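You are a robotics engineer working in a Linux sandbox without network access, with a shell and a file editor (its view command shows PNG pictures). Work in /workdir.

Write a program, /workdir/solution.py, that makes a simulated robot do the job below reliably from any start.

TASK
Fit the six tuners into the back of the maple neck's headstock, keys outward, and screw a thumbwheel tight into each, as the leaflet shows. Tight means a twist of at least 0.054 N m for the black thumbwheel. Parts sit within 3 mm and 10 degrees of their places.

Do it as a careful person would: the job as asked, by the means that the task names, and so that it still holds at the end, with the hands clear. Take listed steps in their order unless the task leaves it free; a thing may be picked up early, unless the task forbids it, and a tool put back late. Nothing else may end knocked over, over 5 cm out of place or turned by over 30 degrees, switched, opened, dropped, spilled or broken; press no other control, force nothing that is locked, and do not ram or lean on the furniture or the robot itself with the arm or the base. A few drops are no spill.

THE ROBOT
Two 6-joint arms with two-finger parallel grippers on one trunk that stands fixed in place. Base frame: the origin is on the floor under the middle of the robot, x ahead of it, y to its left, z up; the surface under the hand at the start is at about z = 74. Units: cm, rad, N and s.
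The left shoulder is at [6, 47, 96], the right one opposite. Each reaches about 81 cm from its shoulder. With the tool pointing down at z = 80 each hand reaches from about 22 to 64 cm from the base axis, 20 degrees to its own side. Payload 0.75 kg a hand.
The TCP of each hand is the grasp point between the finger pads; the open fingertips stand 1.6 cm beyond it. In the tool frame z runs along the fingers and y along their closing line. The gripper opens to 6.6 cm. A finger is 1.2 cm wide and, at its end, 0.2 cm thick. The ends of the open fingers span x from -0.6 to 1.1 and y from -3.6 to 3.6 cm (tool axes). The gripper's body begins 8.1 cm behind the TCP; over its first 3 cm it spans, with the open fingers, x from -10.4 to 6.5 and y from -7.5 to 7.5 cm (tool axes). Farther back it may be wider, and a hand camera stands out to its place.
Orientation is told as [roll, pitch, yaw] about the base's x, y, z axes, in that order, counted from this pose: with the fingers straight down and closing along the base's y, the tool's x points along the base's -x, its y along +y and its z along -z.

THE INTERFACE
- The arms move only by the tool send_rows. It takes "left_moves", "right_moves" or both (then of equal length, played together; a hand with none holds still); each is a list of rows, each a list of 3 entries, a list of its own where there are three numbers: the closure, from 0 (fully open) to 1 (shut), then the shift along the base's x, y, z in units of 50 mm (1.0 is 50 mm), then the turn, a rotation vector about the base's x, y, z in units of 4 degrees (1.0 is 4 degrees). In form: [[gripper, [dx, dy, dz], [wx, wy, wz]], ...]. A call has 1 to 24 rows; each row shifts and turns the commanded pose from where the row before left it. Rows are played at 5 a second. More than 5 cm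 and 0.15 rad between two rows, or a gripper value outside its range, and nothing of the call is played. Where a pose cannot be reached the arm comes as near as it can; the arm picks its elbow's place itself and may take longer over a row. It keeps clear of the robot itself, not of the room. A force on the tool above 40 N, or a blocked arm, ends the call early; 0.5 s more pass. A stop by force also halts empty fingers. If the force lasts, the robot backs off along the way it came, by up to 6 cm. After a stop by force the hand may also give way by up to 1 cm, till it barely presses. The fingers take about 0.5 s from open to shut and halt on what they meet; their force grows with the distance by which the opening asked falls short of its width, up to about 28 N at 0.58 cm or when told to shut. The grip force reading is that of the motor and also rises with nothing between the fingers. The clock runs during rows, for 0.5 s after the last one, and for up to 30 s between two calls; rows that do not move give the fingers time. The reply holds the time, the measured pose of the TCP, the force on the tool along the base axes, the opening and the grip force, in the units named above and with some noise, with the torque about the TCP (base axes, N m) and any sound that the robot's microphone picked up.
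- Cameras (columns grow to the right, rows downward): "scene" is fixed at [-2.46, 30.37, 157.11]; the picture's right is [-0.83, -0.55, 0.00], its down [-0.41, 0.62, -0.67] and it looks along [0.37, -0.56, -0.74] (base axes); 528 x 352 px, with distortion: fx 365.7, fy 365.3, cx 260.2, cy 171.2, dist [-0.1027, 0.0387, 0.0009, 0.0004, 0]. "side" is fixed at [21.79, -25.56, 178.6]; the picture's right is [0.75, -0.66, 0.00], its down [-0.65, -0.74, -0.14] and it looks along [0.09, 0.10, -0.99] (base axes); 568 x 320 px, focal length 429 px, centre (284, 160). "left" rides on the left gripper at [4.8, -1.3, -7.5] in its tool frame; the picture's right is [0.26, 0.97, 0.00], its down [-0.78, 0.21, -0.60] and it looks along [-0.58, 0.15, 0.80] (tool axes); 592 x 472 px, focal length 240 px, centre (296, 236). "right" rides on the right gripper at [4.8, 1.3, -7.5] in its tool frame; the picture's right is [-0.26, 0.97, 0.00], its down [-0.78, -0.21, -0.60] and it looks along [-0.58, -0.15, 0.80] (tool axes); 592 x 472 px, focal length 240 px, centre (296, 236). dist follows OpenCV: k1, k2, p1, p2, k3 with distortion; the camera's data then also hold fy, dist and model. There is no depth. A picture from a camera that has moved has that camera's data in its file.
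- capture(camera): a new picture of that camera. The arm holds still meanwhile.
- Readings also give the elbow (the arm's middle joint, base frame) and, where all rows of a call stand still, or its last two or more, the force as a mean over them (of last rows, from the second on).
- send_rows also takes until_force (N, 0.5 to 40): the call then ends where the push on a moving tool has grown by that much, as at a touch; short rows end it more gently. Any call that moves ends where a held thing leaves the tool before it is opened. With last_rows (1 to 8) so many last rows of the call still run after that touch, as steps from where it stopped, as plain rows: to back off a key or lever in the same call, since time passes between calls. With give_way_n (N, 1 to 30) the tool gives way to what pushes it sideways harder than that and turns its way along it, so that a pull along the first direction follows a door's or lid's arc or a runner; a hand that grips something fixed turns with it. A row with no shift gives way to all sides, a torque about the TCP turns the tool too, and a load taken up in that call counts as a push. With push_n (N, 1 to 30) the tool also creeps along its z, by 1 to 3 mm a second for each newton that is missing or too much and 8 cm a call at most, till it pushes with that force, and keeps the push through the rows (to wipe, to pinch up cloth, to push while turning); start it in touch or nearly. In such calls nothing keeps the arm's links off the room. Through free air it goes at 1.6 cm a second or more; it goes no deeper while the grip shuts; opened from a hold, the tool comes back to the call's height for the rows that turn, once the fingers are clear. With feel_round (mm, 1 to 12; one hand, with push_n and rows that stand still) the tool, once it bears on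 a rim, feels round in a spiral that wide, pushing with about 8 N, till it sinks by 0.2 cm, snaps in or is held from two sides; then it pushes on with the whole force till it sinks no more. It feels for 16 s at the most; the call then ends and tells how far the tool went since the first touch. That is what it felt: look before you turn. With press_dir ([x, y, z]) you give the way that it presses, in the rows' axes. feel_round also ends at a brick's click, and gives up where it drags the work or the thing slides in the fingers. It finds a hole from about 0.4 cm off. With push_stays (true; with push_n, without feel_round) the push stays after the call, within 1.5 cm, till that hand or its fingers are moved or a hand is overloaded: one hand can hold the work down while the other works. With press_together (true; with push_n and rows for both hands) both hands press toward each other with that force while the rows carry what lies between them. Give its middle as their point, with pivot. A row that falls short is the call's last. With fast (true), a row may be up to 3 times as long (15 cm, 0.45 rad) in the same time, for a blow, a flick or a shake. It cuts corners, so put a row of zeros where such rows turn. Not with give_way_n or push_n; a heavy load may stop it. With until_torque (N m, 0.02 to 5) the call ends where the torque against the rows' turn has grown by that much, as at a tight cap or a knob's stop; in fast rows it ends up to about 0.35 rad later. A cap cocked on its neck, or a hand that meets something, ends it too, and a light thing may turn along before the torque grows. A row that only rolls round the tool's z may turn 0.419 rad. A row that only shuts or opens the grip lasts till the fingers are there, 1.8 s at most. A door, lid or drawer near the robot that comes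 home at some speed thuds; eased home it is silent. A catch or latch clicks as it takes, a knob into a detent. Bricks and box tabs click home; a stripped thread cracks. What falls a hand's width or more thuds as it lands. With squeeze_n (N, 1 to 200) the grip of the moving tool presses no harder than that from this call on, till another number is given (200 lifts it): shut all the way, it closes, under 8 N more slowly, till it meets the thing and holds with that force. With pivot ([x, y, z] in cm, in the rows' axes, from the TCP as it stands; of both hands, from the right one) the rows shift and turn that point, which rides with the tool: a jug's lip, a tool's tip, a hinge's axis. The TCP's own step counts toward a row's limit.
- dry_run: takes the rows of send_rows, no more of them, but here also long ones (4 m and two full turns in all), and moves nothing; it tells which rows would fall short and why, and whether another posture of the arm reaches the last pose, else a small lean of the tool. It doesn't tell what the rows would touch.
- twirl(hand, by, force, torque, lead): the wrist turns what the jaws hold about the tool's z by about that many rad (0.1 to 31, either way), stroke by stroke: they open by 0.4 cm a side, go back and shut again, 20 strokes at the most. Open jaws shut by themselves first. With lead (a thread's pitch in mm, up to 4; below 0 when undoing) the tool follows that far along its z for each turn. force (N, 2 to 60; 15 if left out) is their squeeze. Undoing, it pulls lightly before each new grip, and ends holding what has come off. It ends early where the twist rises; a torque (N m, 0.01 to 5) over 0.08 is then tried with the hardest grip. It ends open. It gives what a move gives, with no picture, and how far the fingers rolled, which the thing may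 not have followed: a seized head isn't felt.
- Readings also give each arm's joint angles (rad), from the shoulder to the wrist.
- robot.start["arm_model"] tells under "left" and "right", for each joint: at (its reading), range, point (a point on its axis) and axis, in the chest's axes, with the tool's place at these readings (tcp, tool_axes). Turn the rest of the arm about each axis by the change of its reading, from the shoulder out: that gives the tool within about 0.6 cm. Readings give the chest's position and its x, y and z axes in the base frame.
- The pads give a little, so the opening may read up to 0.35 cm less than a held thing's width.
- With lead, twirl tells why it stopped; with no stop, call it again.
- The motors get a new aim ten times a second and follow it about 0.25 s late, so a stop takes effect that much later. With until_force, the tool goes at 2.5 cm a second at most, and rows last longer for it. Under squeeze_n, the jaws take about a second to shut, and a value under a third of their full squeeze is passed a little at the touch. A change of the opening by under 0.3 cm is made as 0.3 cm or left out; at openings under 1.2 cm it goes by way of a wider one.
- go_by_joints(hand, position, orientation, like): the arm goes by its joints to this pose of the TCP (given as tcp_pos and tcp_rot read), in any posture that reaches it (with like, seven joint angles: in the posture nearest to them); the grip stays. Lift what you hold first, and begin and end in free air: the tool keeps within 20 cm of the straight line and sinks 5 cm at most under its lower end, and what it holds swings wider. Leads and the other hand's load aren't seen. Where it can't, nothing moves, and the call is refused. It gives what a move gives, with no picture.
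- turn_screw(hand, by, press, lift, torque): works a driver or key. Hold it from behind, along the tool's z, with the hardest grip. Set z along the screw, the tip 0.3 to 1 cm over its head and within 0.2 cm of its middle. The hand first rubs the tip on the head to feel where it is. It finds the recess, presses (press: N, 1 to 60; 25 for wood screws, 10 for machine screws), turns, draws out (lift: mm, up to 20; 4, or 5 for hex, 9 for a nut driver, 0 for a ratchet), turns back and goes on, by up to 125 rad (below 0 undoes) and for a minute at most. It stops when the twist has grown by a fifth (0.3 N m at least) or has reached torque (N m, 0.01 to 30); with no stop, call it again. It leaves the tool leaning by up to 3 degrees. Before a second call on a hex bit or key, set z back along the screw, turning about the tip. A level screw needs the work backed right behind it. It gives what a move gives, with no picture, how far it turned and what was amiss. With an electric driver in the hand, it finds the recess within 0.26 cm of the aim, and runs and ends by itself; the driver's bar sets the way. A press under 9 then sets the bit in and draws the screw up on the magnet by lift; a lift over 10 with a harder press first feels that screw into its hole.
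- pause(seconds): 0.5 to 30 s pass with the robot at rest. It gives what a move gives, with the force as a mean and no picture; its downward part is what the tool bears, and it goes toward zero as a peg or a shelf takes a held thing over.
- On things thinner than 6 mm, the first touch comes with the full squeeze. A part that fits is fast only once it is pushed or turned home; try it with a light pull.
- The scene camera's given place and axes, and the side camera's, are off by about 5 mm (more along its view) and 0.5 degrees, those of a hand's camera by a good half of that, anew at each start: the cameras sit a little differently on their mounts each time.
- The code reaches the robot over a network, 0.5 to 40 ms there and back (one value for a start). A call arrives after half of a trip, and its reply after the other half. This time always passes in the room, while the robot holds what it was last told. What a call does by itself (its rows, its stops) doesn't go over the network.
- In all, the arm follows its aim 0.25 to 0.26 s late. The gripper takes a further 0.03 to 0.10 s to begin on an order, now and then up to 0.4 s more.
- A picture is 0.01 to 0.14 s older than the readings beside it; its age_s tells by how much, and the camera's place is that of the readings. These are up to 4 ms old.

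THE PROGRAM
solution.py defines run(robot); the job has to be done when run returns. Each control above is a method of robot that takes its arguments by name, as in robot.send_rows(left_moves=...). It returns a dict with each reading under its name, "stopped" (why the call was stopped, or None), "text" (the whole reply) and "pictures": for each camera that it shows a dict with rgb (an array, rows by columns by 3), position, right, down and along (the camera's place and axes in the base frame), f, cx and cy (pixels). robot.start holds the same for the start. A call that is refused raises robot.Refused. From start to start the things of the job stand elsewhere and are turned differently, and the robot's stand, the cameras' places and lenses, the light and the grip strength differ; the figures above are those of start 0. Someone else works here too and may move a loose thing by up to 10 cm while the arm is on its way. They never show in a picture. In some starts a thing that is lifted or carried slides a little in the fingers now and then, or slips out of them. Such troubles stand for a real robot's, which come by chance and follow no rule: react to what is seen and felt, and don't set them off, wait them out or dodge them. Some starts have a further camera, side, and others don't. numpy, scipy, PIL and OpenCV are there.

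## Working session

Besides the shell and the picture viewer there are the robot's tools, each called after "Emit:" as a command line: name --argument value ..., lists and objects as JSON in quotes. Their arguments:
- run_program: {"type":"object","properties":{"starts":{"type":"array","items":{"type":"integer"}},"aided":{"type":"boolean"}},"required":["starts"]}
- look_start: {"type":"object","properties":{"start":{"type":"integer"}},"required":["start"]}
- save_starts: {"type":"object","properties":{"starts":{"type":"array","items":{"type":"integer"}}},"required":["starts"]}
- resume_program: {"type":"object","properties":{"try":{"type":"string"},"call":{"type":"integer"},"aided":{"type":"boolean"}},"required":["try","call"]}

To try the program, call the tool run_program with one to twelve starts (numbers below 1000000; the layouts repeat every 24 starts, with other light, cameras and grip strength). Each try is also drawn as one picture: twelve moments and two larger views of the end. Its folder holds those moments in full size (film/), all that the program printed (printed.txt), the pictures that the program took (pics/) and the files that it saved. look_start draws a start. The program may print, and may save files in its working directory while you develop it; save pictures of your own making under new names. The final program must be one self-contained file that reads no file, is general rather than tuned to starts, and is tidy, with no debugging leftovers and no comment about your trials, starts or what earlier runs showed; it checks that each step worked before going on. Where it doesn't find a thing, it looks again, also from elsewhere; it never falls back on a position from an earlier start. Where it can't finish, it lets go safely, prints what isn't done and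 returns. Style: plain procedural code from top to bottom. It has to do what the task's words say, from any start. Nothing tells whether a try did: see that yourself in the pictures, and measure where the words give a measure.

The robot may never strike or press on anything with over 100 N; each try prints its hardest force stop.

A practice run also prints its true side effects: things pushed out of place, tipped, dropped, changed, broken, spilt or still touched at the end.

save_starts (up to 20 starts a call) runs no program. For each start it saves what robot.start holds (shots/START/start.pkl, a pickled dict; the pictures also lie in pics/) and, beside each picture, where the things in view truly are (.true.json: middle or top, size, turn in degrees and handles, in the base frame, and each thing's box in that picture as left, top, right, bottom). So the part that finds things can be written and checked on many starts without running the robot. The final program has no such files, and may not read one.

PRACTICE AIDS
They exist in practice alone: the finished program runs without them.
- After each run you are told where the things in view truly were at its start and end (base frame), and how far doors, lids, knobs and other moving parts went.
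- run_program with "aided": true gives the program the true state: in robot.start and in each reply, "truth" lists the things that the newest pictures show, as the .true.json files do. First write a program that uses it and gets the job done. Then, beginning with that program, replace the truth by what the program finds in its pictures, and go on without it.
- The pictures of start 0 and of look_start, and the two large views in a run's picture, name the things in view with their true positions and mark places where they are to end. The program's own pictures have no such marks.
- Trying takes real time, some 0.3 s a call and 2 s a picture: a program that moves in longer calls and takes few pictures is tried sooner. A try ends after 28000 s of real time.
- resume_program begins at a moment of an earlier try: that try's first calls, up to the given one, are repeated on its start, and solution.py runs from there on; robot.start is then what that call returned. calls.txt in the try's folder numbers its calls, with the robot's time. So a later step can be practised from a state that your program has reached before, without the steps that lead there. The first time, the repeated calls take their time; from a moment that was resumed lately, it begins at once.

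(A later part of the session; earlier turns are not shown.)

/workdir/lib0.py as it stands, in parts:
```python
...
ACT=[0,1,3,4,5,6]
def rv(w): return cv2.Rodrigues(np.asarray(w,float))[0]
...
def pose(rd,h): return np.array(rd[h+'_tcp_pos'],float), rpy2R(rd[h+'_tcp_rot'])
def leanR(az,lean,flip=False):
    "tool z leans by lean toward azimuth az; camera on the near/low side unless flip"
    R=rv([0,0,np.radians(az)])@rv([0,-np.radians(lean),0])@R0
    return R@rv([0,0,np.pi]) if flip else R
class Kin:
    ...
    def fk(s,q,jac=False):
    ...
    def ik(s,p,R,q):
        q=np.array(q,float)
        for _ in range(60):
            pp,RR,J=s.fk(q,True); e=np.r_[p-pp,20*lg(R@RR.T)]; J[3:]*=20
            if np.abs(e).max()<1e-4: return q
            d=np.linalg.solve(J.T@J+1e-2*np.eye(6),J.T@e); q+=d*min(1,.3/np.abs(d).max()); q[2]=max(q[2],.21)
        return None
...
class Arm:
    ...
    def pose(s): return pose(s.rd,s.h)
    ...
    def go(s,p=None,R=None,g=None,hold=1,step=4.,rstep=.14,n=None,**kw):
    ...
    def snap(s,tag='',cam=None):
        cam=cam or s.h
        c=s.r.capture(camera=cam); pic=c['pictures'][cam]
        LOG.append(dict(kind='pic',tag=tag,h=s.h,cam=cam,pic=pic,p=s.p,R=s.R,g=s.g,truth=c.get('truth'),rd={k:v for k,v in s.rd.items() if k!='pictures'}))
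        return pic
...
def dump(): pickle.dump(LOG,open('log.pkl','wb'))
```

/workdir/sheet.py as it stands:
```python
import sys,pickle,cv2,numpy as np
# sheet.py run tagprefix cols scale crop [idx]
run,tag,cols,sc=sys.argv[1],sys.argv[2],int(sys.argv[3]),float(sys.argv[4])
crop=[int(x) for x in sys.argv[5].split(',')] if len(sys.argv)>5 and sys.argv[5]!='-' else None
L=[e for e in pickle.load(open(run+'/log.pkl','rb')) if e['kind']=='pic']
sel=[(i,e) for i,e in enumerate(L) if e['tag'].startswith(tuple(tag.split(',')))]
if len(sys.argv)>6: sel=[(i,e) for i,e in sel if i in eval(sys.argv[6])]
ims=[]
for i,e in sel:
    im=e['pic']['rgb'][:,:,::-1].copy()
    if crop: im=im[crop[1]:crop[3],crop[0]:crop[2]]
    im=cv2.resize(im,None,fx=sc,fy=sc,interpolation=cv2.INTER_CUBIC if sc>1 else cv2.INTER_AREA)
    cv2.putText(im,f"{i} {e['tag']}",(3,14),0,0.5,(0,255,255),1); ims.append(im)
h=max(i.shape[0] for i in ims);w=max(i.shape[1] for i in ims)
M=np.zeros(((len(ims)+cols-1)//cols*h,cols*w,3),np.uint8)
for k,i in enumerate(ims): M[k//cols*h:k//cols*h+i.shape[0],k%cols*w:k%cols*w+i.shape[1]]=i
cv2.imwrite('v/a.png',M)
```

View /workdir/v/b.png

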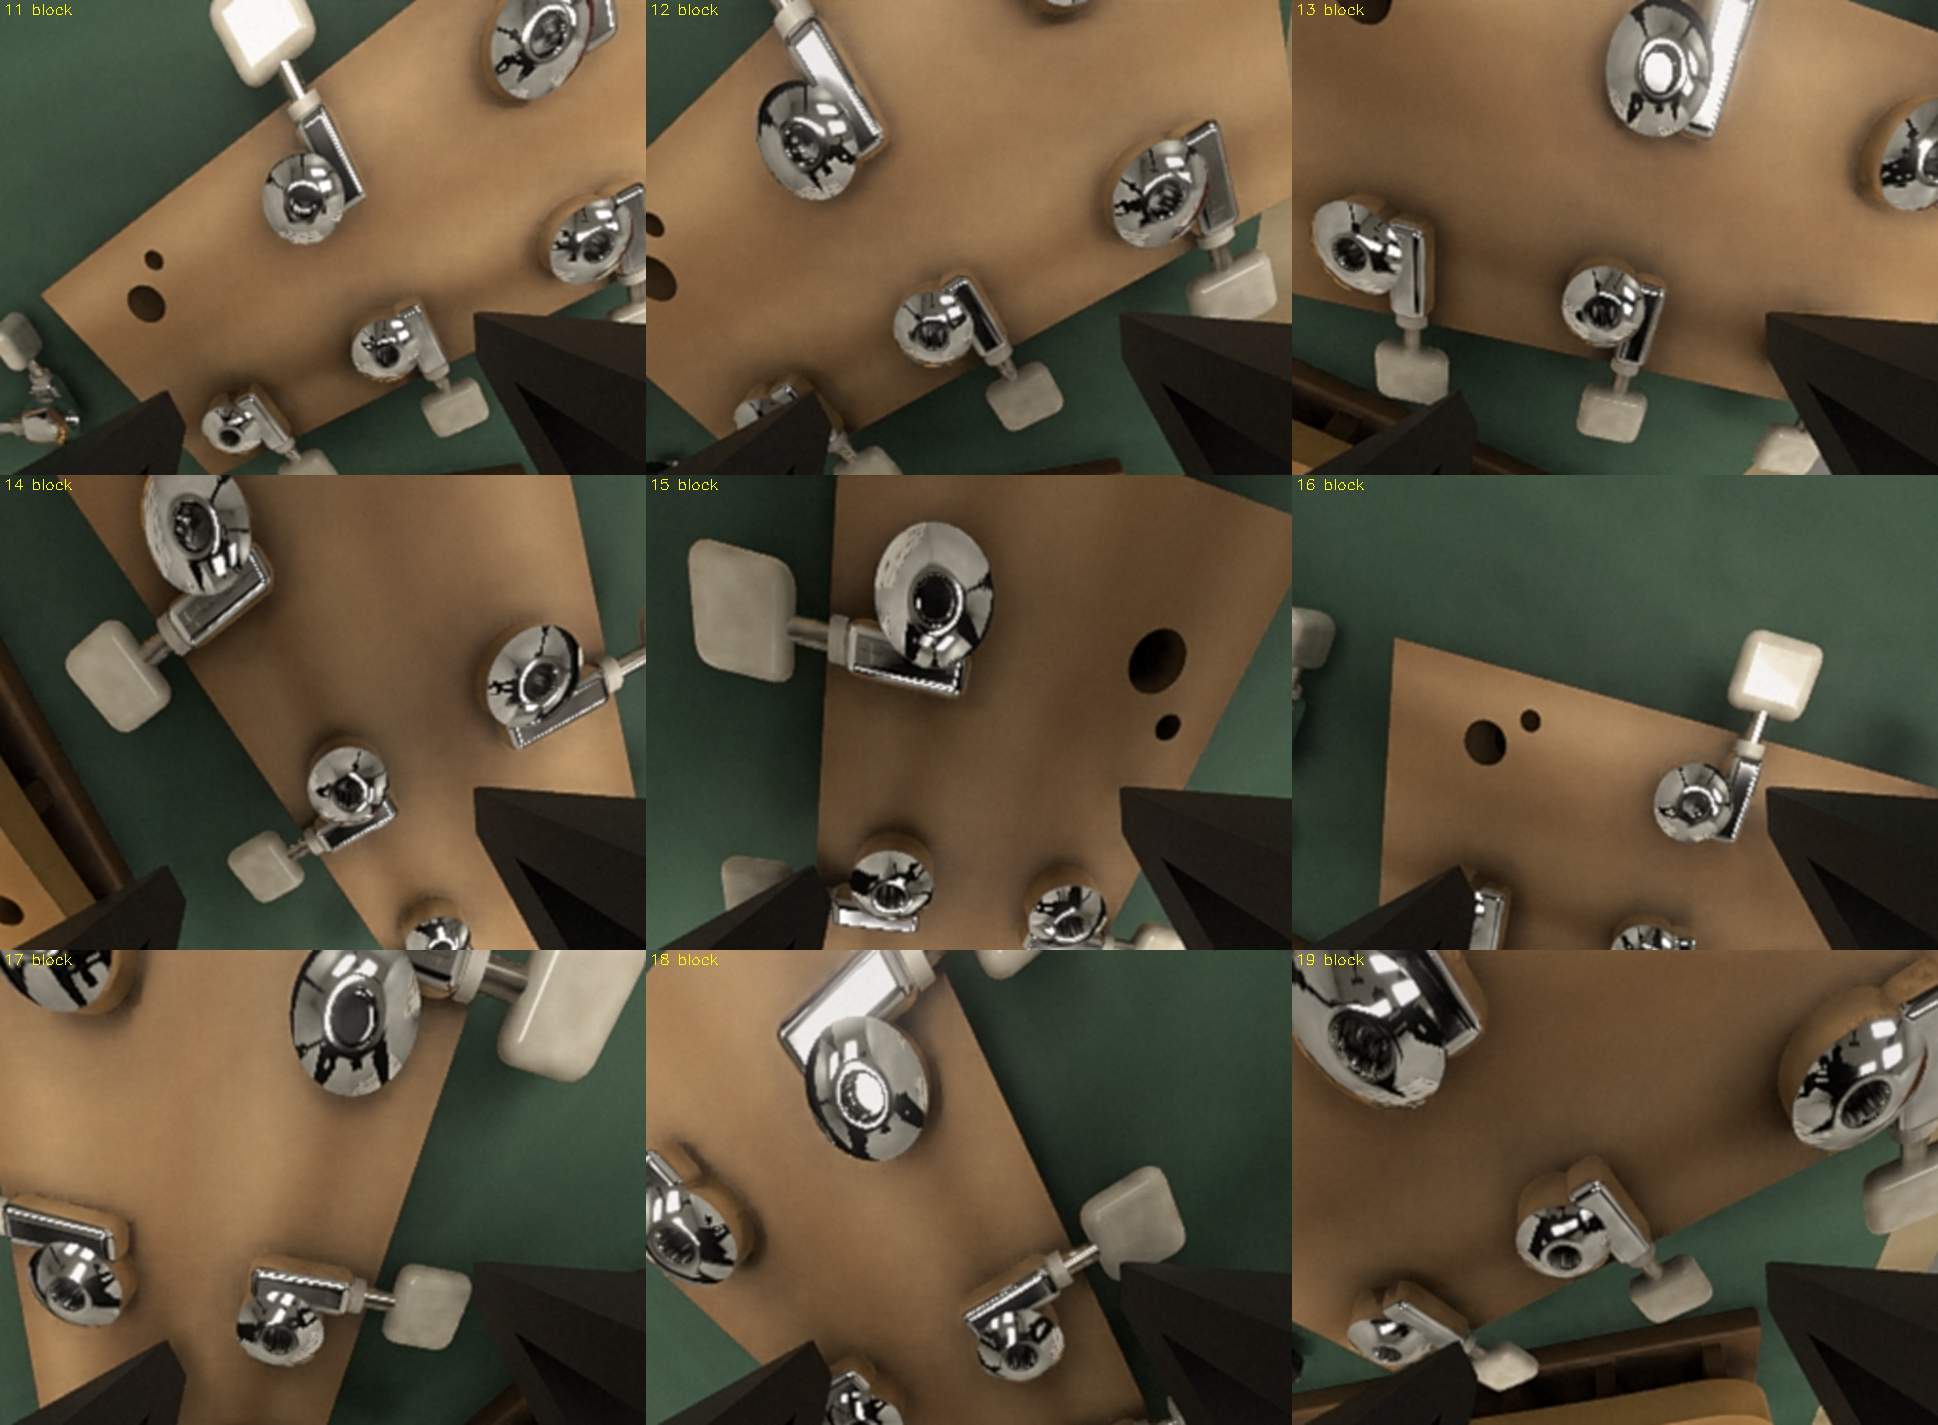

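View /workdir/v/c.png

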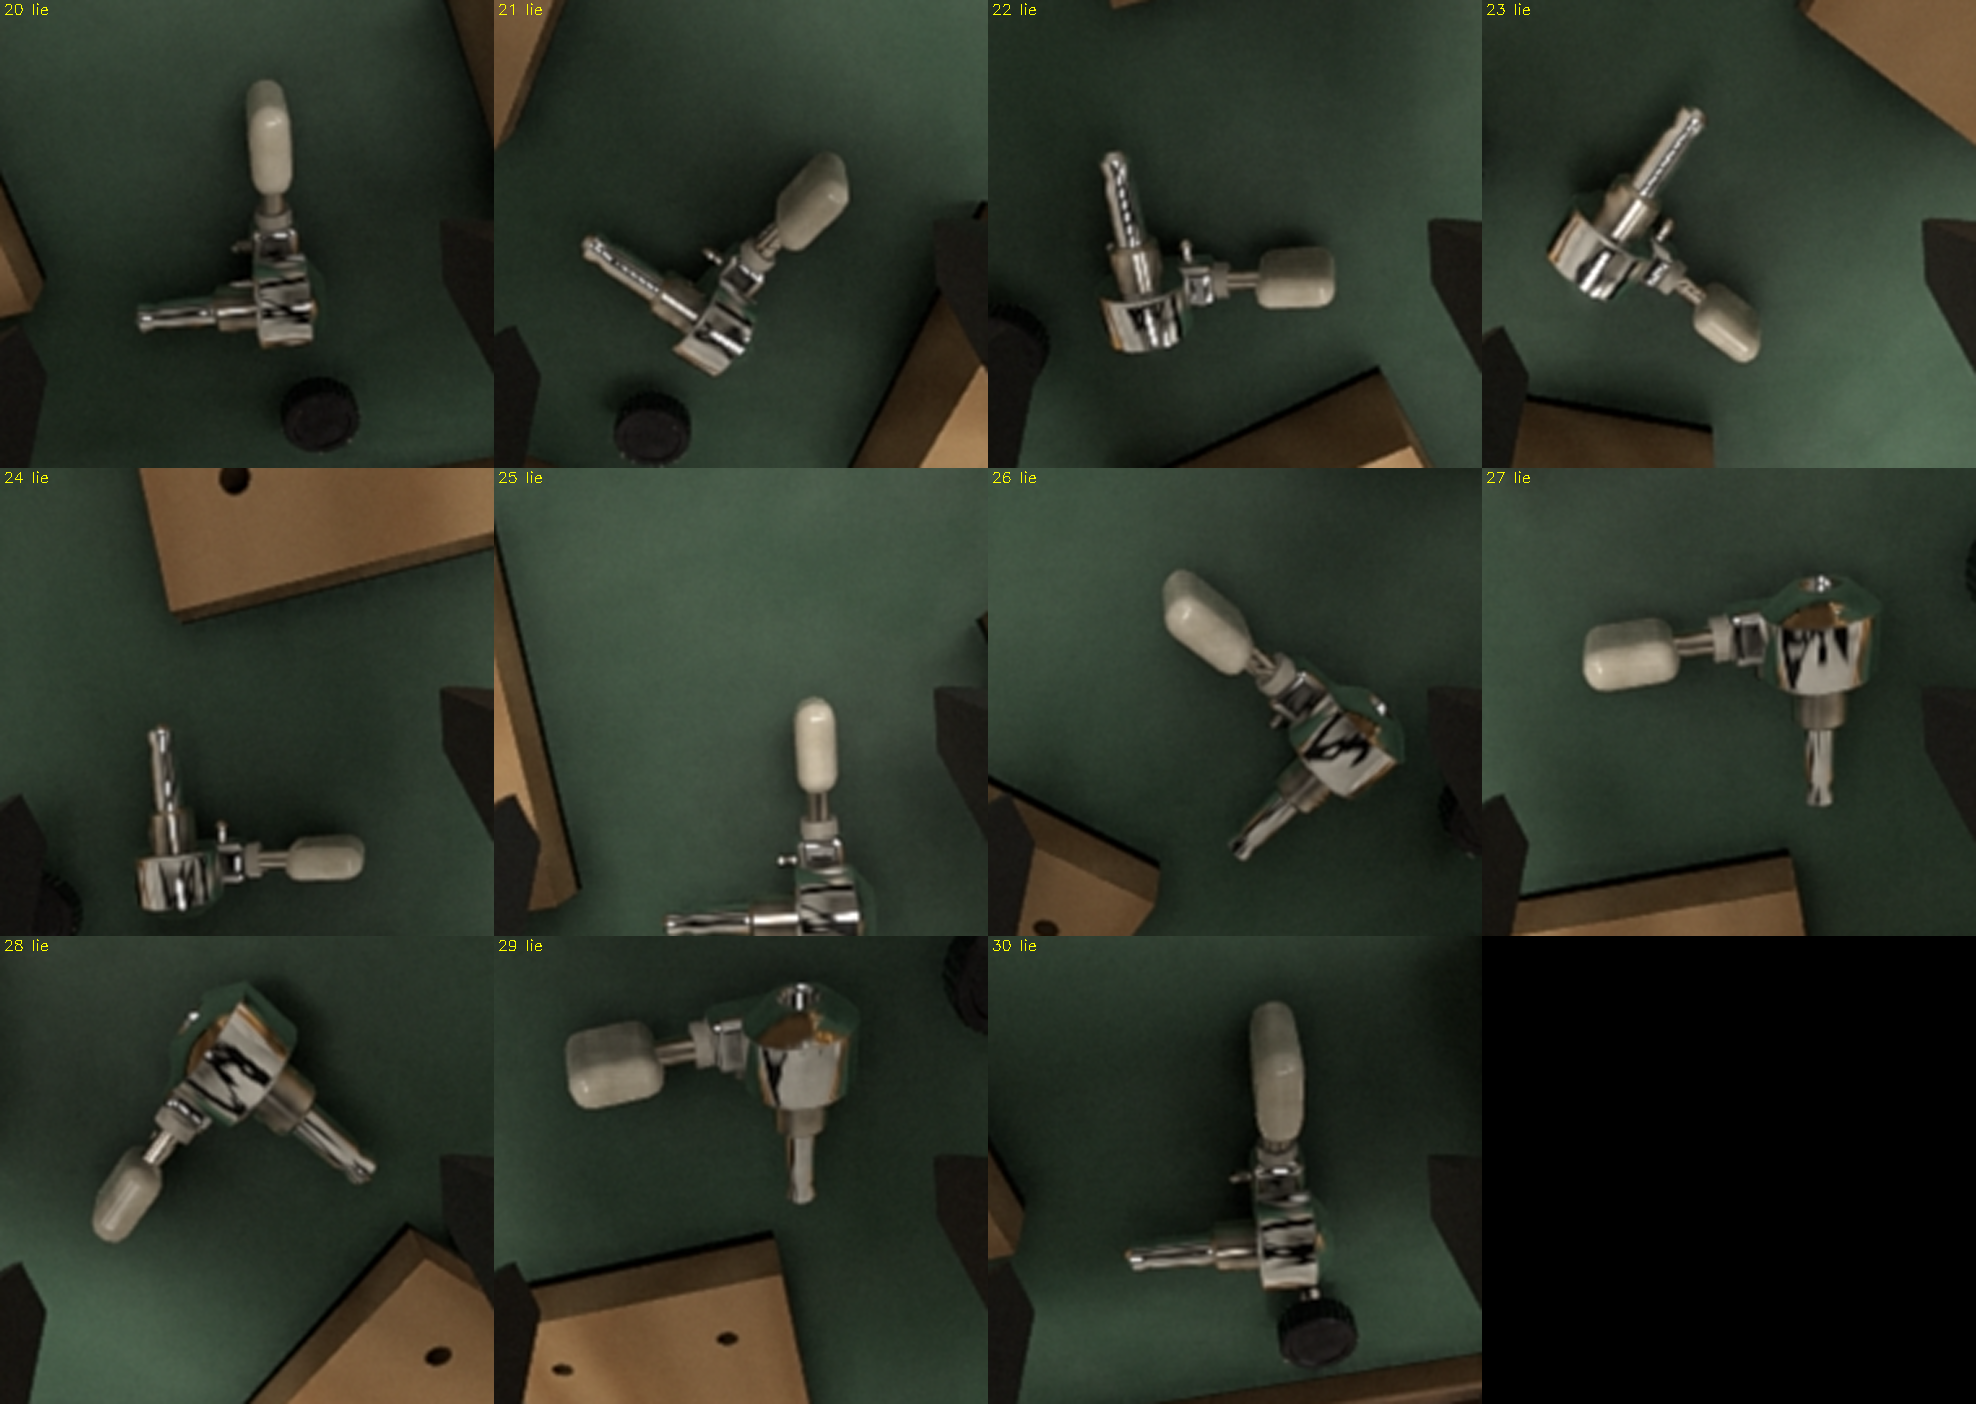

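View /workdir/v/a.png

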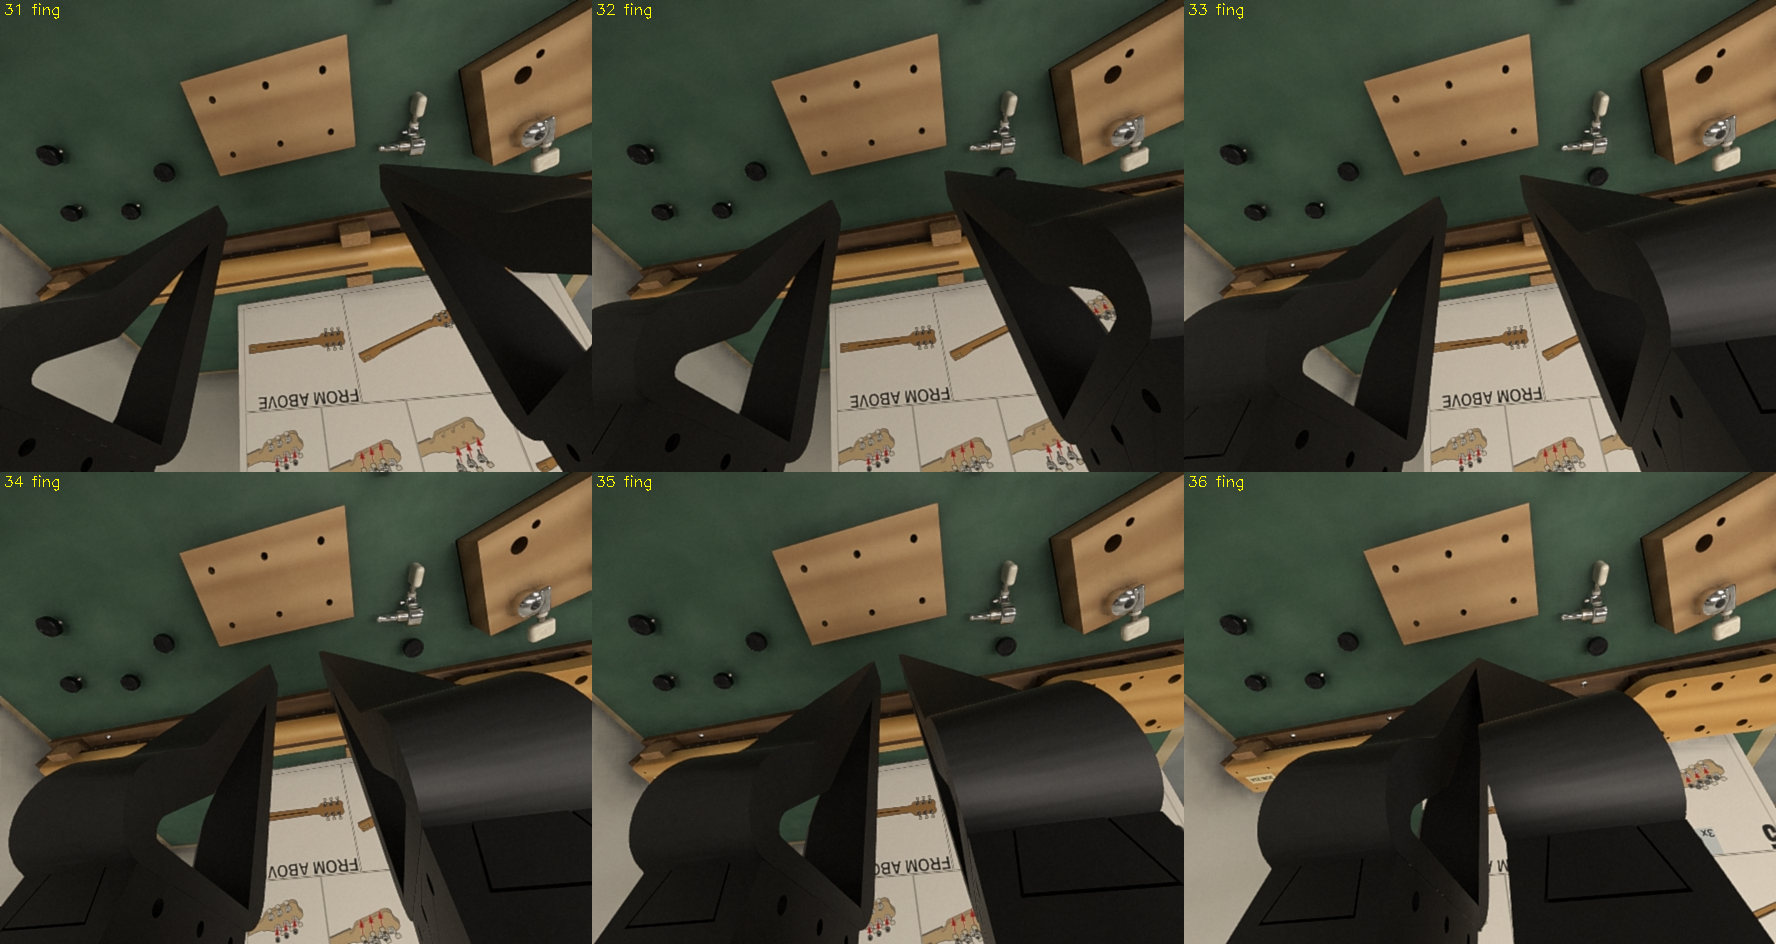

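```bash
cd /workdir; cat > vis0.py <<'E'
from lib0 import *
from scipy.optimize import least_squares
from scipy import ndimage as ndi
def campose(pic):
    R=np.array([pic['right'],pic['down'],pic['along']]).T
    return np.array(pic['position'],float),Rot.from_matrix(R).as_matrix()
def proj(pic,c,R,X):
    Y=(np.asarray(X)-c)@R
    return Y[...,:2]/Y[...,2:]*pic['f']+[pic['cx']-.5,pic['cy']-.5]
def ray(pic,uv):
    uv=np.asarray(uv,float); d=(uv-[pic['cx']-.5,pic['cy']-.5])/pic['f']
    return np.concatenate([d,np.ones(d.shape[:-1]+(1,))],-1)
def onplane(pic,c,R,uv,z):
    d=ray(pic,uv)@R.T
    return c+d*((z-c[2])/d[...,2:])
def holes(pic):
    im=pic['rgb'].astype(np.float32); r=cv2.GaussianBlur(im[...,0],(0,0),.6)
    bg=cv2.morphologyEx(r,cv2.MORPH_CLOSE,cv2.getStructuringElement(cv2.MORPH_ELLIPSE,(55,55)))
    out=[]
    mser=[]
    for th in (.45,.6,.72):
      n,lab,st,cen=cv2.connectedComponentsWithStats((r<th*bg).astype(np.uint8))
      for i in range(1,n):
        x,y,w,h,a=st[i]
        if a<4 or a>2500 or x<3 or y<3 or x+w>r.shape[1]-3 or y+h>r.shape[0]-3: continue
        if any(np.linalg.norm(cen[i]-o['c'])<3+.3*np.sqrt(a) for o in out): continue
        yy,xx=np.nonzero(lab[y:y+h,x:x+w]==i); C=np.cov(np.c_[xx,yy].T)+np.eye(2)/12
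        ev,V=np.linalg.eigh(C); ax=2*np.sqrt(ev)
        if a<.85*np.pi*ax[0]*ax[1] or ax[0]<.25*ax[1]: continue
        t=np.linspace(0,2*np.pi,24,endpoint=False); u=np.c_[np.cos(t),np.sin(t)]
        p=cen[i]+(u*ax)@V.T; nn=(u/ax)@V.T; nn/=np.linalg.norm(nn,axis=1)[:,None]
        s=np.arange(-2.5,3.6,.25); P=p[:,None]+s[None,:,None]*nn[:,None]
        col=np.stack([ndi.map_coordinates(im[...,k],[P[:,-1,1],P[:,-1,0]],order=1) for k in range(3)],1)
        if np.mean((col[:,0]>1.15*col[:,1])&(col[:,0]>1.5*col[:,2]))<.9: continue
        v=ndi.map_coordinates(r,[P[...,1],P[...,0]],order=1)
        lo=v.min(1);hi=v[:,-3:].mean(1);pts=[]
        for k in range(24):
            m=(lo[k]+hi[k])/2; j=np.nonzero(v[k]<m)[0]
            if len(j)==0 or j[-1]>=len(s)-1: continue
            j=j[-1]; pts.append(p[k]+nn[k]*(s[j]+.25*(m-v[k,j])/(v[k,j+1]-v[k,j])))
        if len(pts)>20: out.append(dict(c=cen[i],pts=np.array(pts)))
    return out
def circ(X):
    A=np.c_[2*X[:,:2],np.ones(len(X))]; s=np.linalg.lstsq(A,(X[:,:2]**2).sum(1),rcond=None)[0]
    return s[:2],np.sqrt(s[2]+s[0]**2+s[1]**2)
def pics(run,tag=''): return [e for e in pickle.load(open(run+'/log.pkl','rb')) if e['kind']=='pic' and e['tag'].startswith(tag)]
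E
cat > t1.py <<'E'
from vis0 import *
for e in pics('runs/004_start8','head'):
    p=e['pic'];c,R=campose(p)
    H=[circ(onplane(p,c,R,h['pts'],78.5)) for h in holes(p)]
    print(sorted([(round(float(h[0][1]),2),round(float(h[0][0]),2),round(float(h[1]),2)) for h in H]))
    tp,tR=pose(e['rd'],'right'); 
print((c-tp)@tR, tR.T@R)
E
python3 t1.py
```

```text
[(-28.52, 49.09, 0.46), (-19.3, 46.49, 1.4), (-14.03, 52.17, 0.49), (-13.9, 46.67, 0.49), (-12.98, 53.0, 0.15), (-12.8, 45.87, 0.16), (-9.95, 52.27, 0.49), (-9.81, 46.76, 0.49), (-8.72, 45.97, 0.17), (-5.87, 52.36, 0.49), (-5.72, 46.86, 0.5), (-4.82, 53.2, 0.16), (-4.63, 46.07, 0.17)]
[(-40.46, 124.32, 2.35), (-14.13, 52.22, 0.5), (-14.0, 46.68, 0.5), (-13.06, 53.07, 0.16), (-12.9, 45.89, 0.18), (-10.02, 52.32, 0.5), (-9.87, 46.78, 0.51), (-8.96, 53.16, 0.16), (-8.77, 45.98, 0.18), (-5.75, 46.88, 0.51), (-4.65, 46.08, 0.18)]
[(-14.16, 52.27, 0.5), (-14.02, 46.7, 0.52), (-13.09, 53.12, 0.16), (-12.91, 45.89, 0.19), (-10.02, 52.37, 0.5), (-9.87, 46.8, 0.52), (-8.95, 53.22, 0.16), (-8.76, 45.99, 0.19), (-5.71, 46.9, 0.52), (-4.6, 46.09, 0.19)]
[(-18.76, 46.44, 0.1), (-14.06, 46.54, 0.52), (-13.13, 52.95, 0.16), (-12.94, 45.74, 0.19), (-10.06, 52.22, 0.5), (-9.89, 46.65, 0.52), (-8.99, 53.07, 0.16), (-8.77, 45.84, 0.18), (-5.91, 52.34, 0.5), (-4.84, 53.19, 0.17)]
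[(-14.25, 52.08, 0.5), (-14.1, 46.57, 0.52), (-13.18, 52.93, 0.17), (-12.99, 45.77, 0.19), (-10.12, 52.21, 0.5), (-9.93, 46.68, 0.52), (-9.05, 53.05, 0.17), (-8.8, 45.87, 0.18), (-5.96, 52.35, 0.49), (-4.89, 53.19, 0.18), (-4.59, 45.98, 0.18), (89.58, 95.61, 5.22)]
[(-14.28, 51.98, 0.5), (-13.23, 52.81, 0.16), (-10.17, 52.12, 0.49), (-9.98, 46.63, 0.52), (-9.11, 52.96, 0.16), (-8.86, 45.84, 0.19), (-6.02, 52.25, 0.48), (-5.78, 46.74, 0.51), (-4.64, 45.94, 0.18), (-0.81, -44.07, 5.73)]
[(-14.23, 51.93, 0.51), (-14.06, 46.37, 0.53), (-13.18, 52.77, 0.17), (-12.95, 45.56, 0.19), (-10.11, 52.02, 0.5), (-9.9, 46.46, 0.51), (-9.06, 52.86, 0.16), (-8.76, 45.65, 0.17), (-8.05, 38.26, 0.23), (-5.98, 52.12, 0.48), (-5.72, 46.55, 0.49), (-4.92, 52.95, 0.18), (-4.58, 45.74, 0.17)]
[(-14.29, 52.17, 0.5), (-14.17, 46.65, 0.52), (-13.23, 53.02, 0.16), (-13.07, 45.85, 0.19), (-10.18, 52.31, 0.5), (-10.05, 46.76, 0.52), (-9.12, 53.16, 0.16), (-8.94, 45.97, 0.19), (-6.05, 52.44, 0.5), (-5.9, 46.88, 0.52), (-4.98, 53.3, 0.17)]
[(-138.1, 313.04, 26.88), (-87.59, 246.94, 23.1), (-75.87, 513.62, 185.98), (-18.64, 61.68, 0.33), (-17.52, 61.17, 0.33), (-14.26, 52.29, 0.5), (-14.13, 46.73, 0.51), (-13.2, 53.14, 0.17), (-13.02, 45.93, 0.18), (-10.14, 52.39, 0.5), (-10.0, 46.83, 0.52), (-9.07, 53.25, 0.17), (-8.89, 46.03, 0.19), (-6.0, 52.51, 0.51), (-4.94, 53.36, 0.18)]
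[(-14.17, 51.99, 0.51), (-14.0, 46.41, 0.51), (-13.11, 52.83, 0.17), (-12.88, 45.61, 0.17), (-10.05, 52.08, 0.49), (-9.85, 46.51, 0.5), (-9.0, 52.93, 0.16), (-8.73, 45.71, 0.16), (-7.98, 34.17, 0.27), (-5.93, 52.18, 0.48), (-5.7, 46.61, 0.48), (-4.89, 53.03, 0.17), (-4.58, 45.81, 0.18)]
[(-14.22, 51.98, 0.52), (-13.15, 52.83, 0.18), (-10.09, 52.09, 0.51), (-9.94, 46.51, 0.52), (-9.02, 52.94, 0.17), (-8.83, 45.7, 0.19), (-5.94, 52.2, 0.51), (-5.77, 46.61, 0.52), (-4.88, 53.04, 0.16), (-4.65, 45.8, 0.19)]
[ 4.741  1.249 -7.505] [[-0.255 -0.776 -0.577]
 [ 0.967 -0.204 -0.153]
 [ 0.001 -0.597  0.802]]
```

```bash
cd /workdir; cat > t2.py <<'E'
from vis0 import *
E=pics('runs/004_start8','head')
def model(m):
    a,b,px,py,r1,r2=m
    M=[];
    for s in(-1,1):
        for k in(-1,0,1): M+= [[s*a,k*b,r1],[s*(a+px),k*b+py,r2]]
    return np.array(M)
m0=np.array([2.75,4.1,.82,1.09,.5,.17]);O=np.array([49.3,-10,78.5])
obs=[]
for e in E:
    p=e['pic'];c,R=campose(p);o=[]
    for h in holes(p):
        cc,r=circ(onplane(p,c,R,h['pts'],78.5)); M=model(m0)
        d=np.linalg.norm(M[:,:2]+O[:2]-cc,axis=1);j=d.argmin()
        if d[j]<.6 and abs(r-M[j,2])<.1:o.append((j,h['pts']))
    obs.append(o)
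def res(x,v=False):
    m=x[:6].copy();m[0]=2.75;M=model(m);out=[]
    for i,e in enumerate(E):
        p=e['pic'];c,R=campose(p);d=x[6+6*i:12+6*i];c=c+d[:3];R=rv(d[3:])@R
        for j,pts in obs[i]:
            X=onplane(p,c,R,pts,78.5)-O; cc,r=circ(X); dist=np.linalg.norm(X.mean(0)+O-c)
            out+=list(np.r_[cc-M[j,:2],.5*(r-M[j,2])]*240/dist)
    return np.array(out)
s=least_squares(res,np.r_[m0,np.zeros(6*len(E))],loss='soft_l1',f_scale=.2)
print(s.x[:6],np.std(s.fun))
for i,e in enumerate(E):
    d=s.x[6+6*i:12+6*i];p=e['pic'];c,R=campose(p);tp,tR=pose(e['rd'],'right')
    dt=c+d[:3]+rv(d[3:])@(tp-c)-tp
    print(i,'cam',c,d[:3],'tcp d',dt,'rot',np.degrees(d[3:]),'tool',np.degrees(d[3:]@tR),np.array(e['rd']['right_joint angles'])[ACT])
E
python3 t2.py
```

```text
[5.324 4.075 0.815 1.071 0.502 0.173] 0.055832279626050495
0 cam [ 44.53 -14.39  98.37] [-0.246 -0.225 -0.086] tcp d [-0.158 -0.111 -0.049] rot [-0.008 -0.437  1.38 ] tool [ 0.014 -0.441 -1.379] [0.627 0.696 1.019 0.002 1.431 0.627]
1 cam [ 44.4  -12.3   93.34] [-0.275 -0.152 -0.204] tcp d [-0.177 -0.038 -0.161] rot [ 0.002 -0.516  1.379] tool [ 0.007 -0.522 -1.376] [0.658 0.792 1.016 0.    1.342 0.66 ]
2 cam [ 44.47 -12.13  90.63] [-0.247 -0.133 -0.257] tcp d [-0.153 -0.02  -0.215] rot [-0.038 -0.485  1.402] tool [ 0.032 -0.481 -1.404] [0.66  0.822 1.051 0.    1.264 0.66 ]
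3 cam [ 43.71 -14.41  88.6 ] [-0.031 -0.048 -0.247] tcp d [-0.023  0.061 -0.197] rot [-0.186 -0.642  1.43 ] tool [ 0.36  -0.373 -1.491] [ 0.688  0.777  1.19   0.003  1.042 -0.007]
4 cam [ 42.51 -15.3   86.86] [-0.022  0.013 -0.215] tcp d [-0.04   0.131 -0.15 ] rot [-0.389 -0.816  1.361] tool [ 0.227 -0.367 -1.576] [ 0.688  0.639  1.506  0.014  0.599 -0.019]
5 cam [ 41.81 -15.9   86.9 ] [-0.009  0.081 -0.183] tcp d [-0.052  0.203 -0.105] rot [-0.577 -0.988  1.215] tool [ 0.104 -0.381 -1.621] [ 0.688  0.534  1.728  0.038  0.22  -0.045]
6 cam [ 46.52 -18.5   88.63] [ 0.075  0.112 -0.211] tcp d [ 0.012  0.153 -0.18 ] rot [-0.122 -1.127  1.229] tool [ 0.5   -0.049 -1.595] [ 0.578  0.67   1.381  0.447  0.845 -1.079]
7 cam [ 41.63 -10.18  88.58] [-0.189  0.012 -0.174] tcp d [-0.133  0.153 -0.121] rot [-0.488 -0.327  1.382] tool [-0.147 -0.327 -1.458] [ 0.799  0.661  1.398 -0.435  0.815  1.056]
8 cam [44.31 -8.88 90.37] [-0.331 -0.056 -0.197] tcp d [-0.192  0.048 -0.163] rot [-0.135 -0.294  1.456] tool [-0.298 -0.335 -1.422] [ 0.733  0.773  1.129 -0.192  1.194  1.314]
9 cam [ 47.85 -19.23  90.24] [ 0.062  0.044 -0.201] tcp d [ 0.013  0.074 -0.18 ] rot [ 0.044 -0.852  1.375] tool [ 0.589 -0.02  -1.507] [ 0.609  0.745  1.187  0.175  1.126 -1.03 ]
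10 cam [ 45.88 -11.27  89.33] [-0.052 -0.01  -0.245] tcp d [-0.038  0.097 -0.184] rot [-0.188 -0.753  1.375] tool [ 0.376 -0.444 -1.468] [0.705 0.89  0.946 0.007 1.133 0.005]
```

```bash
cd /workdir; cat > t3.py <<'E'
from lib0 import *
import sys
st=pickle.load(open('shots/8/start.pkl','rb'));k=Kin(st,'right')
L=[e for e in pickle.load(open('runs/004_start8/log.pkl','rb')) if e['kind']=='go' and e['h']=='right']
ql=np.array(st['right_joint angles'])[ACT]
for e in L:
    q=np.array(e['rd']['right_joint angles'])[ACT];qc=k.ik(e['p'],e['R'],q)
    print(((qc-ql)*1e3).round().astype(int),'\t err',((q-qc)*1e3).round().astype(int),'\t',q);ql=qc
E
python3 t3.py
```

```text
[ 252  795 -738    0  -64  254] 	 err [ -9 -15  31   2 -11  -9] 	 [0.627 0.696 1.019 0.002 1.431 0.627]
[ 29  95  -6   0 -89  29] 	 err [ -8 -14  33  -1 -11  -5] 	 [0.658 0.792 1.016 0.    1.342 0.66 ]
[  0  34  38   0 -73   0] 	 err [ -6 -18  30  -1 -16  -5] 	 [0.66  0.822 1.051 0.    1.264 0.66 ]
[  28  -97  159    0 -236 -671] 	 err [-5 33 10  2 -2 -1] 	 [ 0.688  0.777  1.19   0.003  1.042 -0.007]
[  -1 -138  315    3 -439   -3] 	 err [ -5  33  11  10  -6 -10] 	 [ 0.688  0.639  1.506  0.014  0.599 -0.019]
[  -1 -106  227   13 -383  -13] 	 err [ -4  34   6  21  -3 -23] 	 [ 0.688  0.534  1.728  0.038  0.22  -0.045]
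[ -108   176  -357   407   615 -1035] 	 err [ -6  -6  16  22   7 -22] 	 [ 0.578  0.67   1.381  0.447  0.845 -1.079]
[ 217   -2    3 -847   -5 2103] 	 err [ -2 -13  30 -13 -18  11] 	 [ 0.799  0.661  1.398 -0.435  0.815  1.056]
[ -76  108 -261  245  369  263] 	 err [  8  -9  22 -15  -8   6] 	 [ 0.733  0.773  1.129 -0.192  1.194  1.314]
[ -111   -34    64   334   -76 -2326] 	 err [ -5  -4  16  18   0 -12] 	 [ 0.609  0.745  1.187  0.175  1.126 -1.03 ]
[  97  152 -255 -160   25 1032] 	 err [ -6 -11  30  10 -18  -8] 	 [0.705 0.89  0.946 0.007 1.133 0.005]
[ 169 -280  387    3   67  866] 	 err [ -3  28  16 -10 -15  -4] 	 [ 0.878  0.648  1.319 -0.009  1.203  0.876]
[ 31 -14  97   0 -83  31] 	 err [ -4  28   8 -10   1  -3] 	 [ 0.908  0.635  1.408 -0.009  1.136  0.908]
[  -7  138 -146    0    8   -7] 	 err [  3 -13  30 -10  -7   4] 	 [ 0.908  0.731  1.285 -0.009  1.136  0.908]
[   0    0    0   -1    0 -785] 	 err [  1 -13  28   0 -14   0] 	 [0.906 0.731 1.283 0.    1.129 0.119]
[   0    0    0   -1    0 -785] 	 err [-4 -6 14 13  4 -8] 	 [ 0.901  0.738  1.269  0.012  1.147 -0.674]
[   7  -90  170    0  -81 -778] 	 err [ -8  42 -15  15  29 -12] 	 [ 0.904  0.696  1.41   0.014  1.091 -1.456]
[  -9  133 -227   32  355 1553] 	 err [ -1 -12  25   2 -17  -9] 	 [0.902 0.775 1.223 0.033 1.401 0.099]
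[   2  -43   57  -30 -275 1581] 	 err [  4  31   7 -17   5   9] 	 [ 0.909  0.775  1.262 -0.016  1.148  1.698]
[ 31 -40  76   0 -37 816] 	 err [  1  48 -20 -13  32   4] 	 [ 0.937  0.752  1.311 -0.012  1.138  2.51 ]
[  110   -91   205  -517  -273 -1139] 	 err [-2 33  5 -4  5  8] 	 [ 1.044  0.646  1.541 -0.52   0.838  1.375]
[-348 -279  308  517  131 -669] 	 err [-3 26 -4 -6 -4 -5] 	 [ 0.696  0.36   1.84  -0.005  0.96   0.693]
[   0  114   39    0 -153    0] 	 err [-4 -8  2 -4 -1 -5] 	 [ 0.695  0.44   1.885 -0.003  0.81   0.693]
[   0    0    0   -1    0 -785] 	 err [-4 -8  5  7 -3 -9] 	 [ 0.695  0.44   1.888  0.007  0.808 -0.096]
[   0    0    0   -1    0 -785] 	 err [-10  -8   4  18   6 -16] 	 [ 0.689  0.44   1.887  0.017  0.817 -0.888]
[   0    0    0    0   -1 -785] 	 err [-10   1  -5  15  28 -13] 	 [ 0.689  0.449  1.878  0.014  0.838 -1.67 ]
[ 141  186 -271 -302  435 1074] 	 err [-11  -9   9  13   3 -19] 	 [ 0.829  0.625  1.621 -0.29   1.248 -0.602]
[-257   23  -46  547   53 1054] 	 err [ 0 32 -6 -8  6 -7] 	 [0.583 0.689 1.56  0.236 1.304 0.464]
[ 116 -209  317 -243 -488 1012] 	 err [ -1  27  -3 -13   9   2] 	 [ 0.698  0.475  1.88  -0.012  0.819  1.485]
[  0   0   0   0  -1 786] 	 err [  1  27  -3 -20  21   8] 	 [ 0.7    0.475  1.88  -0.019  0.831  2.276]
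[  0   0   0  -1   0 786] 	 err [  1  25 -10 -14  36   4] 	 [ 0.7    0.473  1.873 -0.014  0.845  3.058]
[  91  100 -158 -209  255 -575] 	 err [ 1 -2 -2 -9 24  5] 	 [ 0.791  0.546  1.723 -0.218  1.089  2.484]
[    1  -172   322  -143  -505 -1405] 	 err [  1  19   4 -12   4   7] 	 [ 0.792  0.396  2.051 -0.365  0.564  1.082]
[-260 -342  -33  353  534 -546] 	 err [  2  29  12  -2 -13  -4] 	 [ 0.532  0.063  2.026 -0.002  1.08   0.525]
[0 0 0 0 0 0] 	 err [  2  25  12  -2 -11  -4] 	 [ 0.532  0.059  2.026 -0.002  1.082  0.525]
[0 0 0 0 0 0] 	 err [  1  24  11   0 -11  -7] 	 [0.531 0.058 2.025 0.    1.082 0.522]
[0 0 0 0 0 0] 	 err [ 1 22  9  2 -9 -7] 	 [0.531 0.056 2.023 0.002 1.084 0.522]
[0 0 0 0 0 0] 	 err [ 1 22  9  2 -9 -7] 	 [0.531 0.056 2.023 0.002 1.084 0.522]
[0 0 0 0 0 0] 	 err [ 1 22  7 -3 -7 -4] 	 [ 0.531  0.056  2.021 -0.003  1.086  0.525]
[0 0 0 0 0 0] 	 err [ 1 22  7 -2 -7 -4] 	 [ 0.531  0.056  2.021 -0.002  1.086  0.525]
[0 0 0 0 0 0] 	 err [ 1 20  7 -2 -7 -4] 	 [ 0.531  0.054  2.021 -0.002  1.086  0.525]
```

```bash
cd /workdir; cat > e3.py <<'E'
def run(robot):
    L=Arm(robot,'left');R=Arm(robot,'right')
    L.go([30,25,100],leanR(0,0))
    R.go([55,-8,90],leanR(40,35))
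    q0=R.k.ik(R.p,R.R,R.q())
    out=[]
    for j in range(6):
        amp=[20,45,35,35,35,30][j]; st=amp/7
        seq=list(np.arange(1,8)*st)+list(np.arange(6,-8,-1)*st)+list(np.arange(-6,8)*st)+[0]
        for s in seq:
            q=q0.copy();q[j]+=s*1e-3
            R.go(*R.k.fk(q),hold=1)
            out.append((j,s,R.k.ik(*R.pose(),R.q())-q0,R.rd['right_contact_force']))
    for i in range(6):
        robot.pause(seconds=3); R.go(hold=0); print((R.k.ik(*R.pose(),R.q())-q0)*1e3)
    pickle.dump(out,open('out.pkl','wb'))
    # look at the right gripper with the left camera
    R.go([36,-8,95],leanR(0,0),g=.7)
    L.go([34,10,98],leanR(-90,10)); L.go([35,4,95],leanR(-90,30)); L.snap('grip')
    R.go([36,-8,95],leanR(90,0)); L.snap('grip')
    R.go([36,-8,95],leanR(-90,0),g=0); L.snap('grip')
    R.go([36,-8,95],leanR(0,0),g=0); L.snap('grip')
    L.go([30,15,100],leanR(-90,45)); L.snap('grip')
    R.go([36,-8,95],leanR(90,0),g=0.7); L.snap('grip')
    dump()
E
cat lib0.py e3.py > solution.py
```

```text
(no output)
```

Emit:
run_program --starts '[8]'

```text
start 8: the program ran to its end; ended at 255 s after 244 calls; force stops 0; side effects: none; picture: runs/005_start8/film.png
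truly, at the start (base frame, cm): treble side tuner middle [36.4, -0.9, 76.6], turned -72.0 degrees; treble side tuner middle [38.1, -6.1, 76.6], turned -72.0 degrees; treble side tuner middle [39.9, -11.3, 76.6], turned -72.0 degrees; bass side tuner middle [29.4, -3.2, 76.6], turned -72.0 degrees; bass side tuner middle [31.1, -8.4, 76.6], turned -72.0 degrees; bass side tuner middle [36.7, -21.2, 75.3], turned -7.0 degrees; black thumbwheel middle [41.8, -19.8, 74.8], turned -151.0 degrees; black thumbwheel middle [39.2, -50.2, 74.8], turned 156.0 degrees; black thumbwheel middle [31.9, -54.2, 74.8], turned 135.0 degrees; black thumbwheel middle [27.1, -21.9, 74.8], turned 170.0 degrees; black thumbwheel middle [35.9, -44.1, 74.8], turned -82.0 degrees; black thumbwheel middle [37.9, -57.1, 74.8], turned 130.0 degrees; tuner block middle [34.7, -7.4, 75.6], turned -72.0 degrees; red tape gun middle [40.7, 14.4, 76.9], turned 2.0 degrees; maple guitar neck middle [49.3, -34.2, 77.6], turned -90.0 degrees; thumbwheel block middle [33.3, -32.0, 74.8], turned -90.0 degrees
truly, at the end (base frame, cm): treble side tuner middle [36.4, -0.9, 76.6], turned -72.0 degrees; treble side tuner middle [38.1, -6.1, 76.6], turned -72.0 degrees; treble side tuner middle [39.9, -11.3, 76.6], turned -72.0 degrees; bass side tuner middle [29.4, -3.2, 76.6], turned -72.0 degrees; bass side tuner middle [31.1, -8.4, 76.6], turned -72.0 degrees; bass side tuner middle [36.7, -21.2, 75.3], turned -7.0 degrees; black thumbwheel middle [41.8, -19.8, 74.8], turned -151.0 degrees; black thumbwheel middle [39.2, -50.2, 74.8], turned 156.0 degrees; black thumbwheel middle [31.9, -54.2, 74.8], turned 135.0 degrees; black thumbwheel middle [27.1, -21.9, 74.8], turned 170.0 degrees; black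 thumbwheel middle [35.9, -44.1, 74.8], turned -82.0 degrees; black thumbwheel middle [37.9, -57.1, 74.8], turned 130.0 degrees; tuner block middle [34.7, -7.4, 75.6], turned -72.0 degrees; red tape gun middle [40.7, 14.4, 76.9], turned 2.0 degrees; thumbwheel block middle [33.3, -32.0, 74.8], turned -90.0 degrees; brown carton right wall middle [38.3, 34.0, 74.4], turned to 2.0 degrees (shut 90.0, open 0.0)
truly, parts that move: brown carton right bottom flap turns from 90 (shut) to 0 (open) degrees: -0 at the start, -0 to -0 on the way, -0 at the end; brown carton back bottom flap turns from 90 (shut) to 0 (open) degrees: 0 at the start, 0 to 0 on the way, 0 at the end; brown carton right wall turns from 90 (shut) to 0 (open) degrees: 2 at the start, 2 to 2 on the way, 2 at the end
[ -2.785  14.034  12.033  19.344  -5.576 -12.641]
[ -2.939  13.821  12.422  19.51   -5.744 -12.91 ]
[ -2.939  13.688  12.307  19.493  -5.497 -12.889]
[ -2.731  13.109  13.406  18.475  -7.07  -11.084]
[ -2.851  13.247  12.794  18.559  -6.591 -11.239]
[ -2.868  12.265  15.029  18.879  -9.837 -11.578]
```

```bash
cd /workdir; python3 -c "import matplotlib; print(matplotlib.__version__)"; r=$(ls -d runs/* | tail -1); python3 - <<E
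import pickle,numpy as np
o=pickle.load(open('$r/out.pkl','rb'))
for j in range(6):
    print('joint',j)
    print(' '.join('%5.0f'%x[1] for x in o if x[0]==j))
    print(' '.join('%5.1f'%(x[2][j]*1e3) for x in o if x[0]==j))
E
python3 sheet.py $r grip 3 1
```

```text
joint 0
    3     6     9    11    14    17    20    17    14    11     9     6     3     0    -3    -6    -9   -11   -14   -17   -20   -17   -14   -11    -9    -6    -3     0     3     6     9    11    14    17    20     0
 -5.5  -3.2   1.5   5.0   8.0  11.4  14.1  14.2  14.1  11.8   5.6   2.2   1.9  -1.6  -2.6  -6.5  -8.5 -10.1 -14.8 -16.0 -20.1 -20.1 -19.4 -19.2 -15.4 -10.5  -9.8  -4.0  -2.4  -1.2   2.8   4.0   8.4  11.5  15.9   2.0
joint 1
    6    13    19    26    32    39    45    39    32    26    19    13     6     0    -6   -13   -19   -26   -32   -39   -45   -39   -32   -26   -19   -13    -6     0     6    13    19    26    32    39    45     0
  6.8  10.2  17.2  24.1  28.1  33.2  41.2  41.2  40.0  40.5  40.3  39.7  39.7  38.9  38.1  25.7  24.8  17.5  10.8   4.4   1.7   1.2   1.4   1.0   0.7   0.9   0.1   1.1   1.0   7.7  12.5  17.4  25.2  32.3  34.0  33.4
joint 2
    5    10    15    20    25    30    35    30    25    20    15    10     5     0    -5   -10   -15   -20   -25   -30   -35   -30   -25   -20   -15   -10    -5     0     5    10    15    20    25    30    35     0
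 19.4  19.9  21.0  26.5  27.0  34.0  41.5  41.4  40.4  39.8  38.4  23.0  18.4  11.7   5.4   3.1   1.7  -2.4  -5.2  -8.7 -10.1 -10.9 -11.1 -11.2  -5.8  -7.3   3.4   4.1   5.2  17.9  17.7  24.3  32.3  33.8  36.9  14.6
joint 3
    5    10    15    20    25    30    35    30    25    20    15    10     5     0    -5   -10   -15   -20   -25   -30   -35   -30   -25   -20   -15   -10    -5     0     5    10    15    20    25    30    35     0
 18.7  18.6  24.8  32.6  34.9  43.0  49.1  49.1  38.2  38.1  33.7  31.9  18.1  13.9   0.1  -0.3   1.2   1.2 -14.2 -14.6 -20.9 -18.5 -10.0  -4.0  -4.3   5.4   2.9  10.0  15.4  22.3  22.3  33.7  42.2  41.4  45.9  10.3
joint 4
    5    10    15    20    25    30    35    30    25    20    15    10     5     0    -5   -10   -15   -20   -25   -30   -35   -30   -25   -20   -15   -10    -5     0     5    10    15    20    25    30    35     0
 -8.3  -2.5   1.6   3.8   6.4  20.2  20.0  23.3  26.9  17.8  10.0  10.2  -4.6  -4.8 -14.5 -12.8 -11.9 -20.7 -22.3 -33.0 -32.5 -32.0 -27.4 -27.3 -27.9 -18.0 -18.0  -5.0  -2.5  -2.6   7.9   7.7  19.7  19.6  30.8  -1.2
joint 5
    4     9    13    17    21    26    30    26    21    17    13     9     4     0    -4    -9   -13   -17   -21   -26   -30   -26   -21   -17   -13    -9    -4     0     4     9    13    17    21    26    30     0
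 -7.9  -8.1  -6.4  -2.7   0.8   6.2  11.3  11.0  10.8   5.6   3.4   3.5  -9.9 -10.5 -15.9 -15.6 -15.4 -35.8 -35.8 -39.3 -39.5 -39.6 -39.6 -31.7 -31.7 -31.5 -24.9 -24.8 -19.7  -8.2 -10.0  -7.0   4.2   4.4  10.1 -12.2Traceback (most recent call last):
  File "<string>", line 1, in <module>
    import matplotlib; print(matplotlib.__version__)
    ^^^^^^^^^^^^^^^^^
ModuleNotFoundError: No module named 'matplotlib'
```

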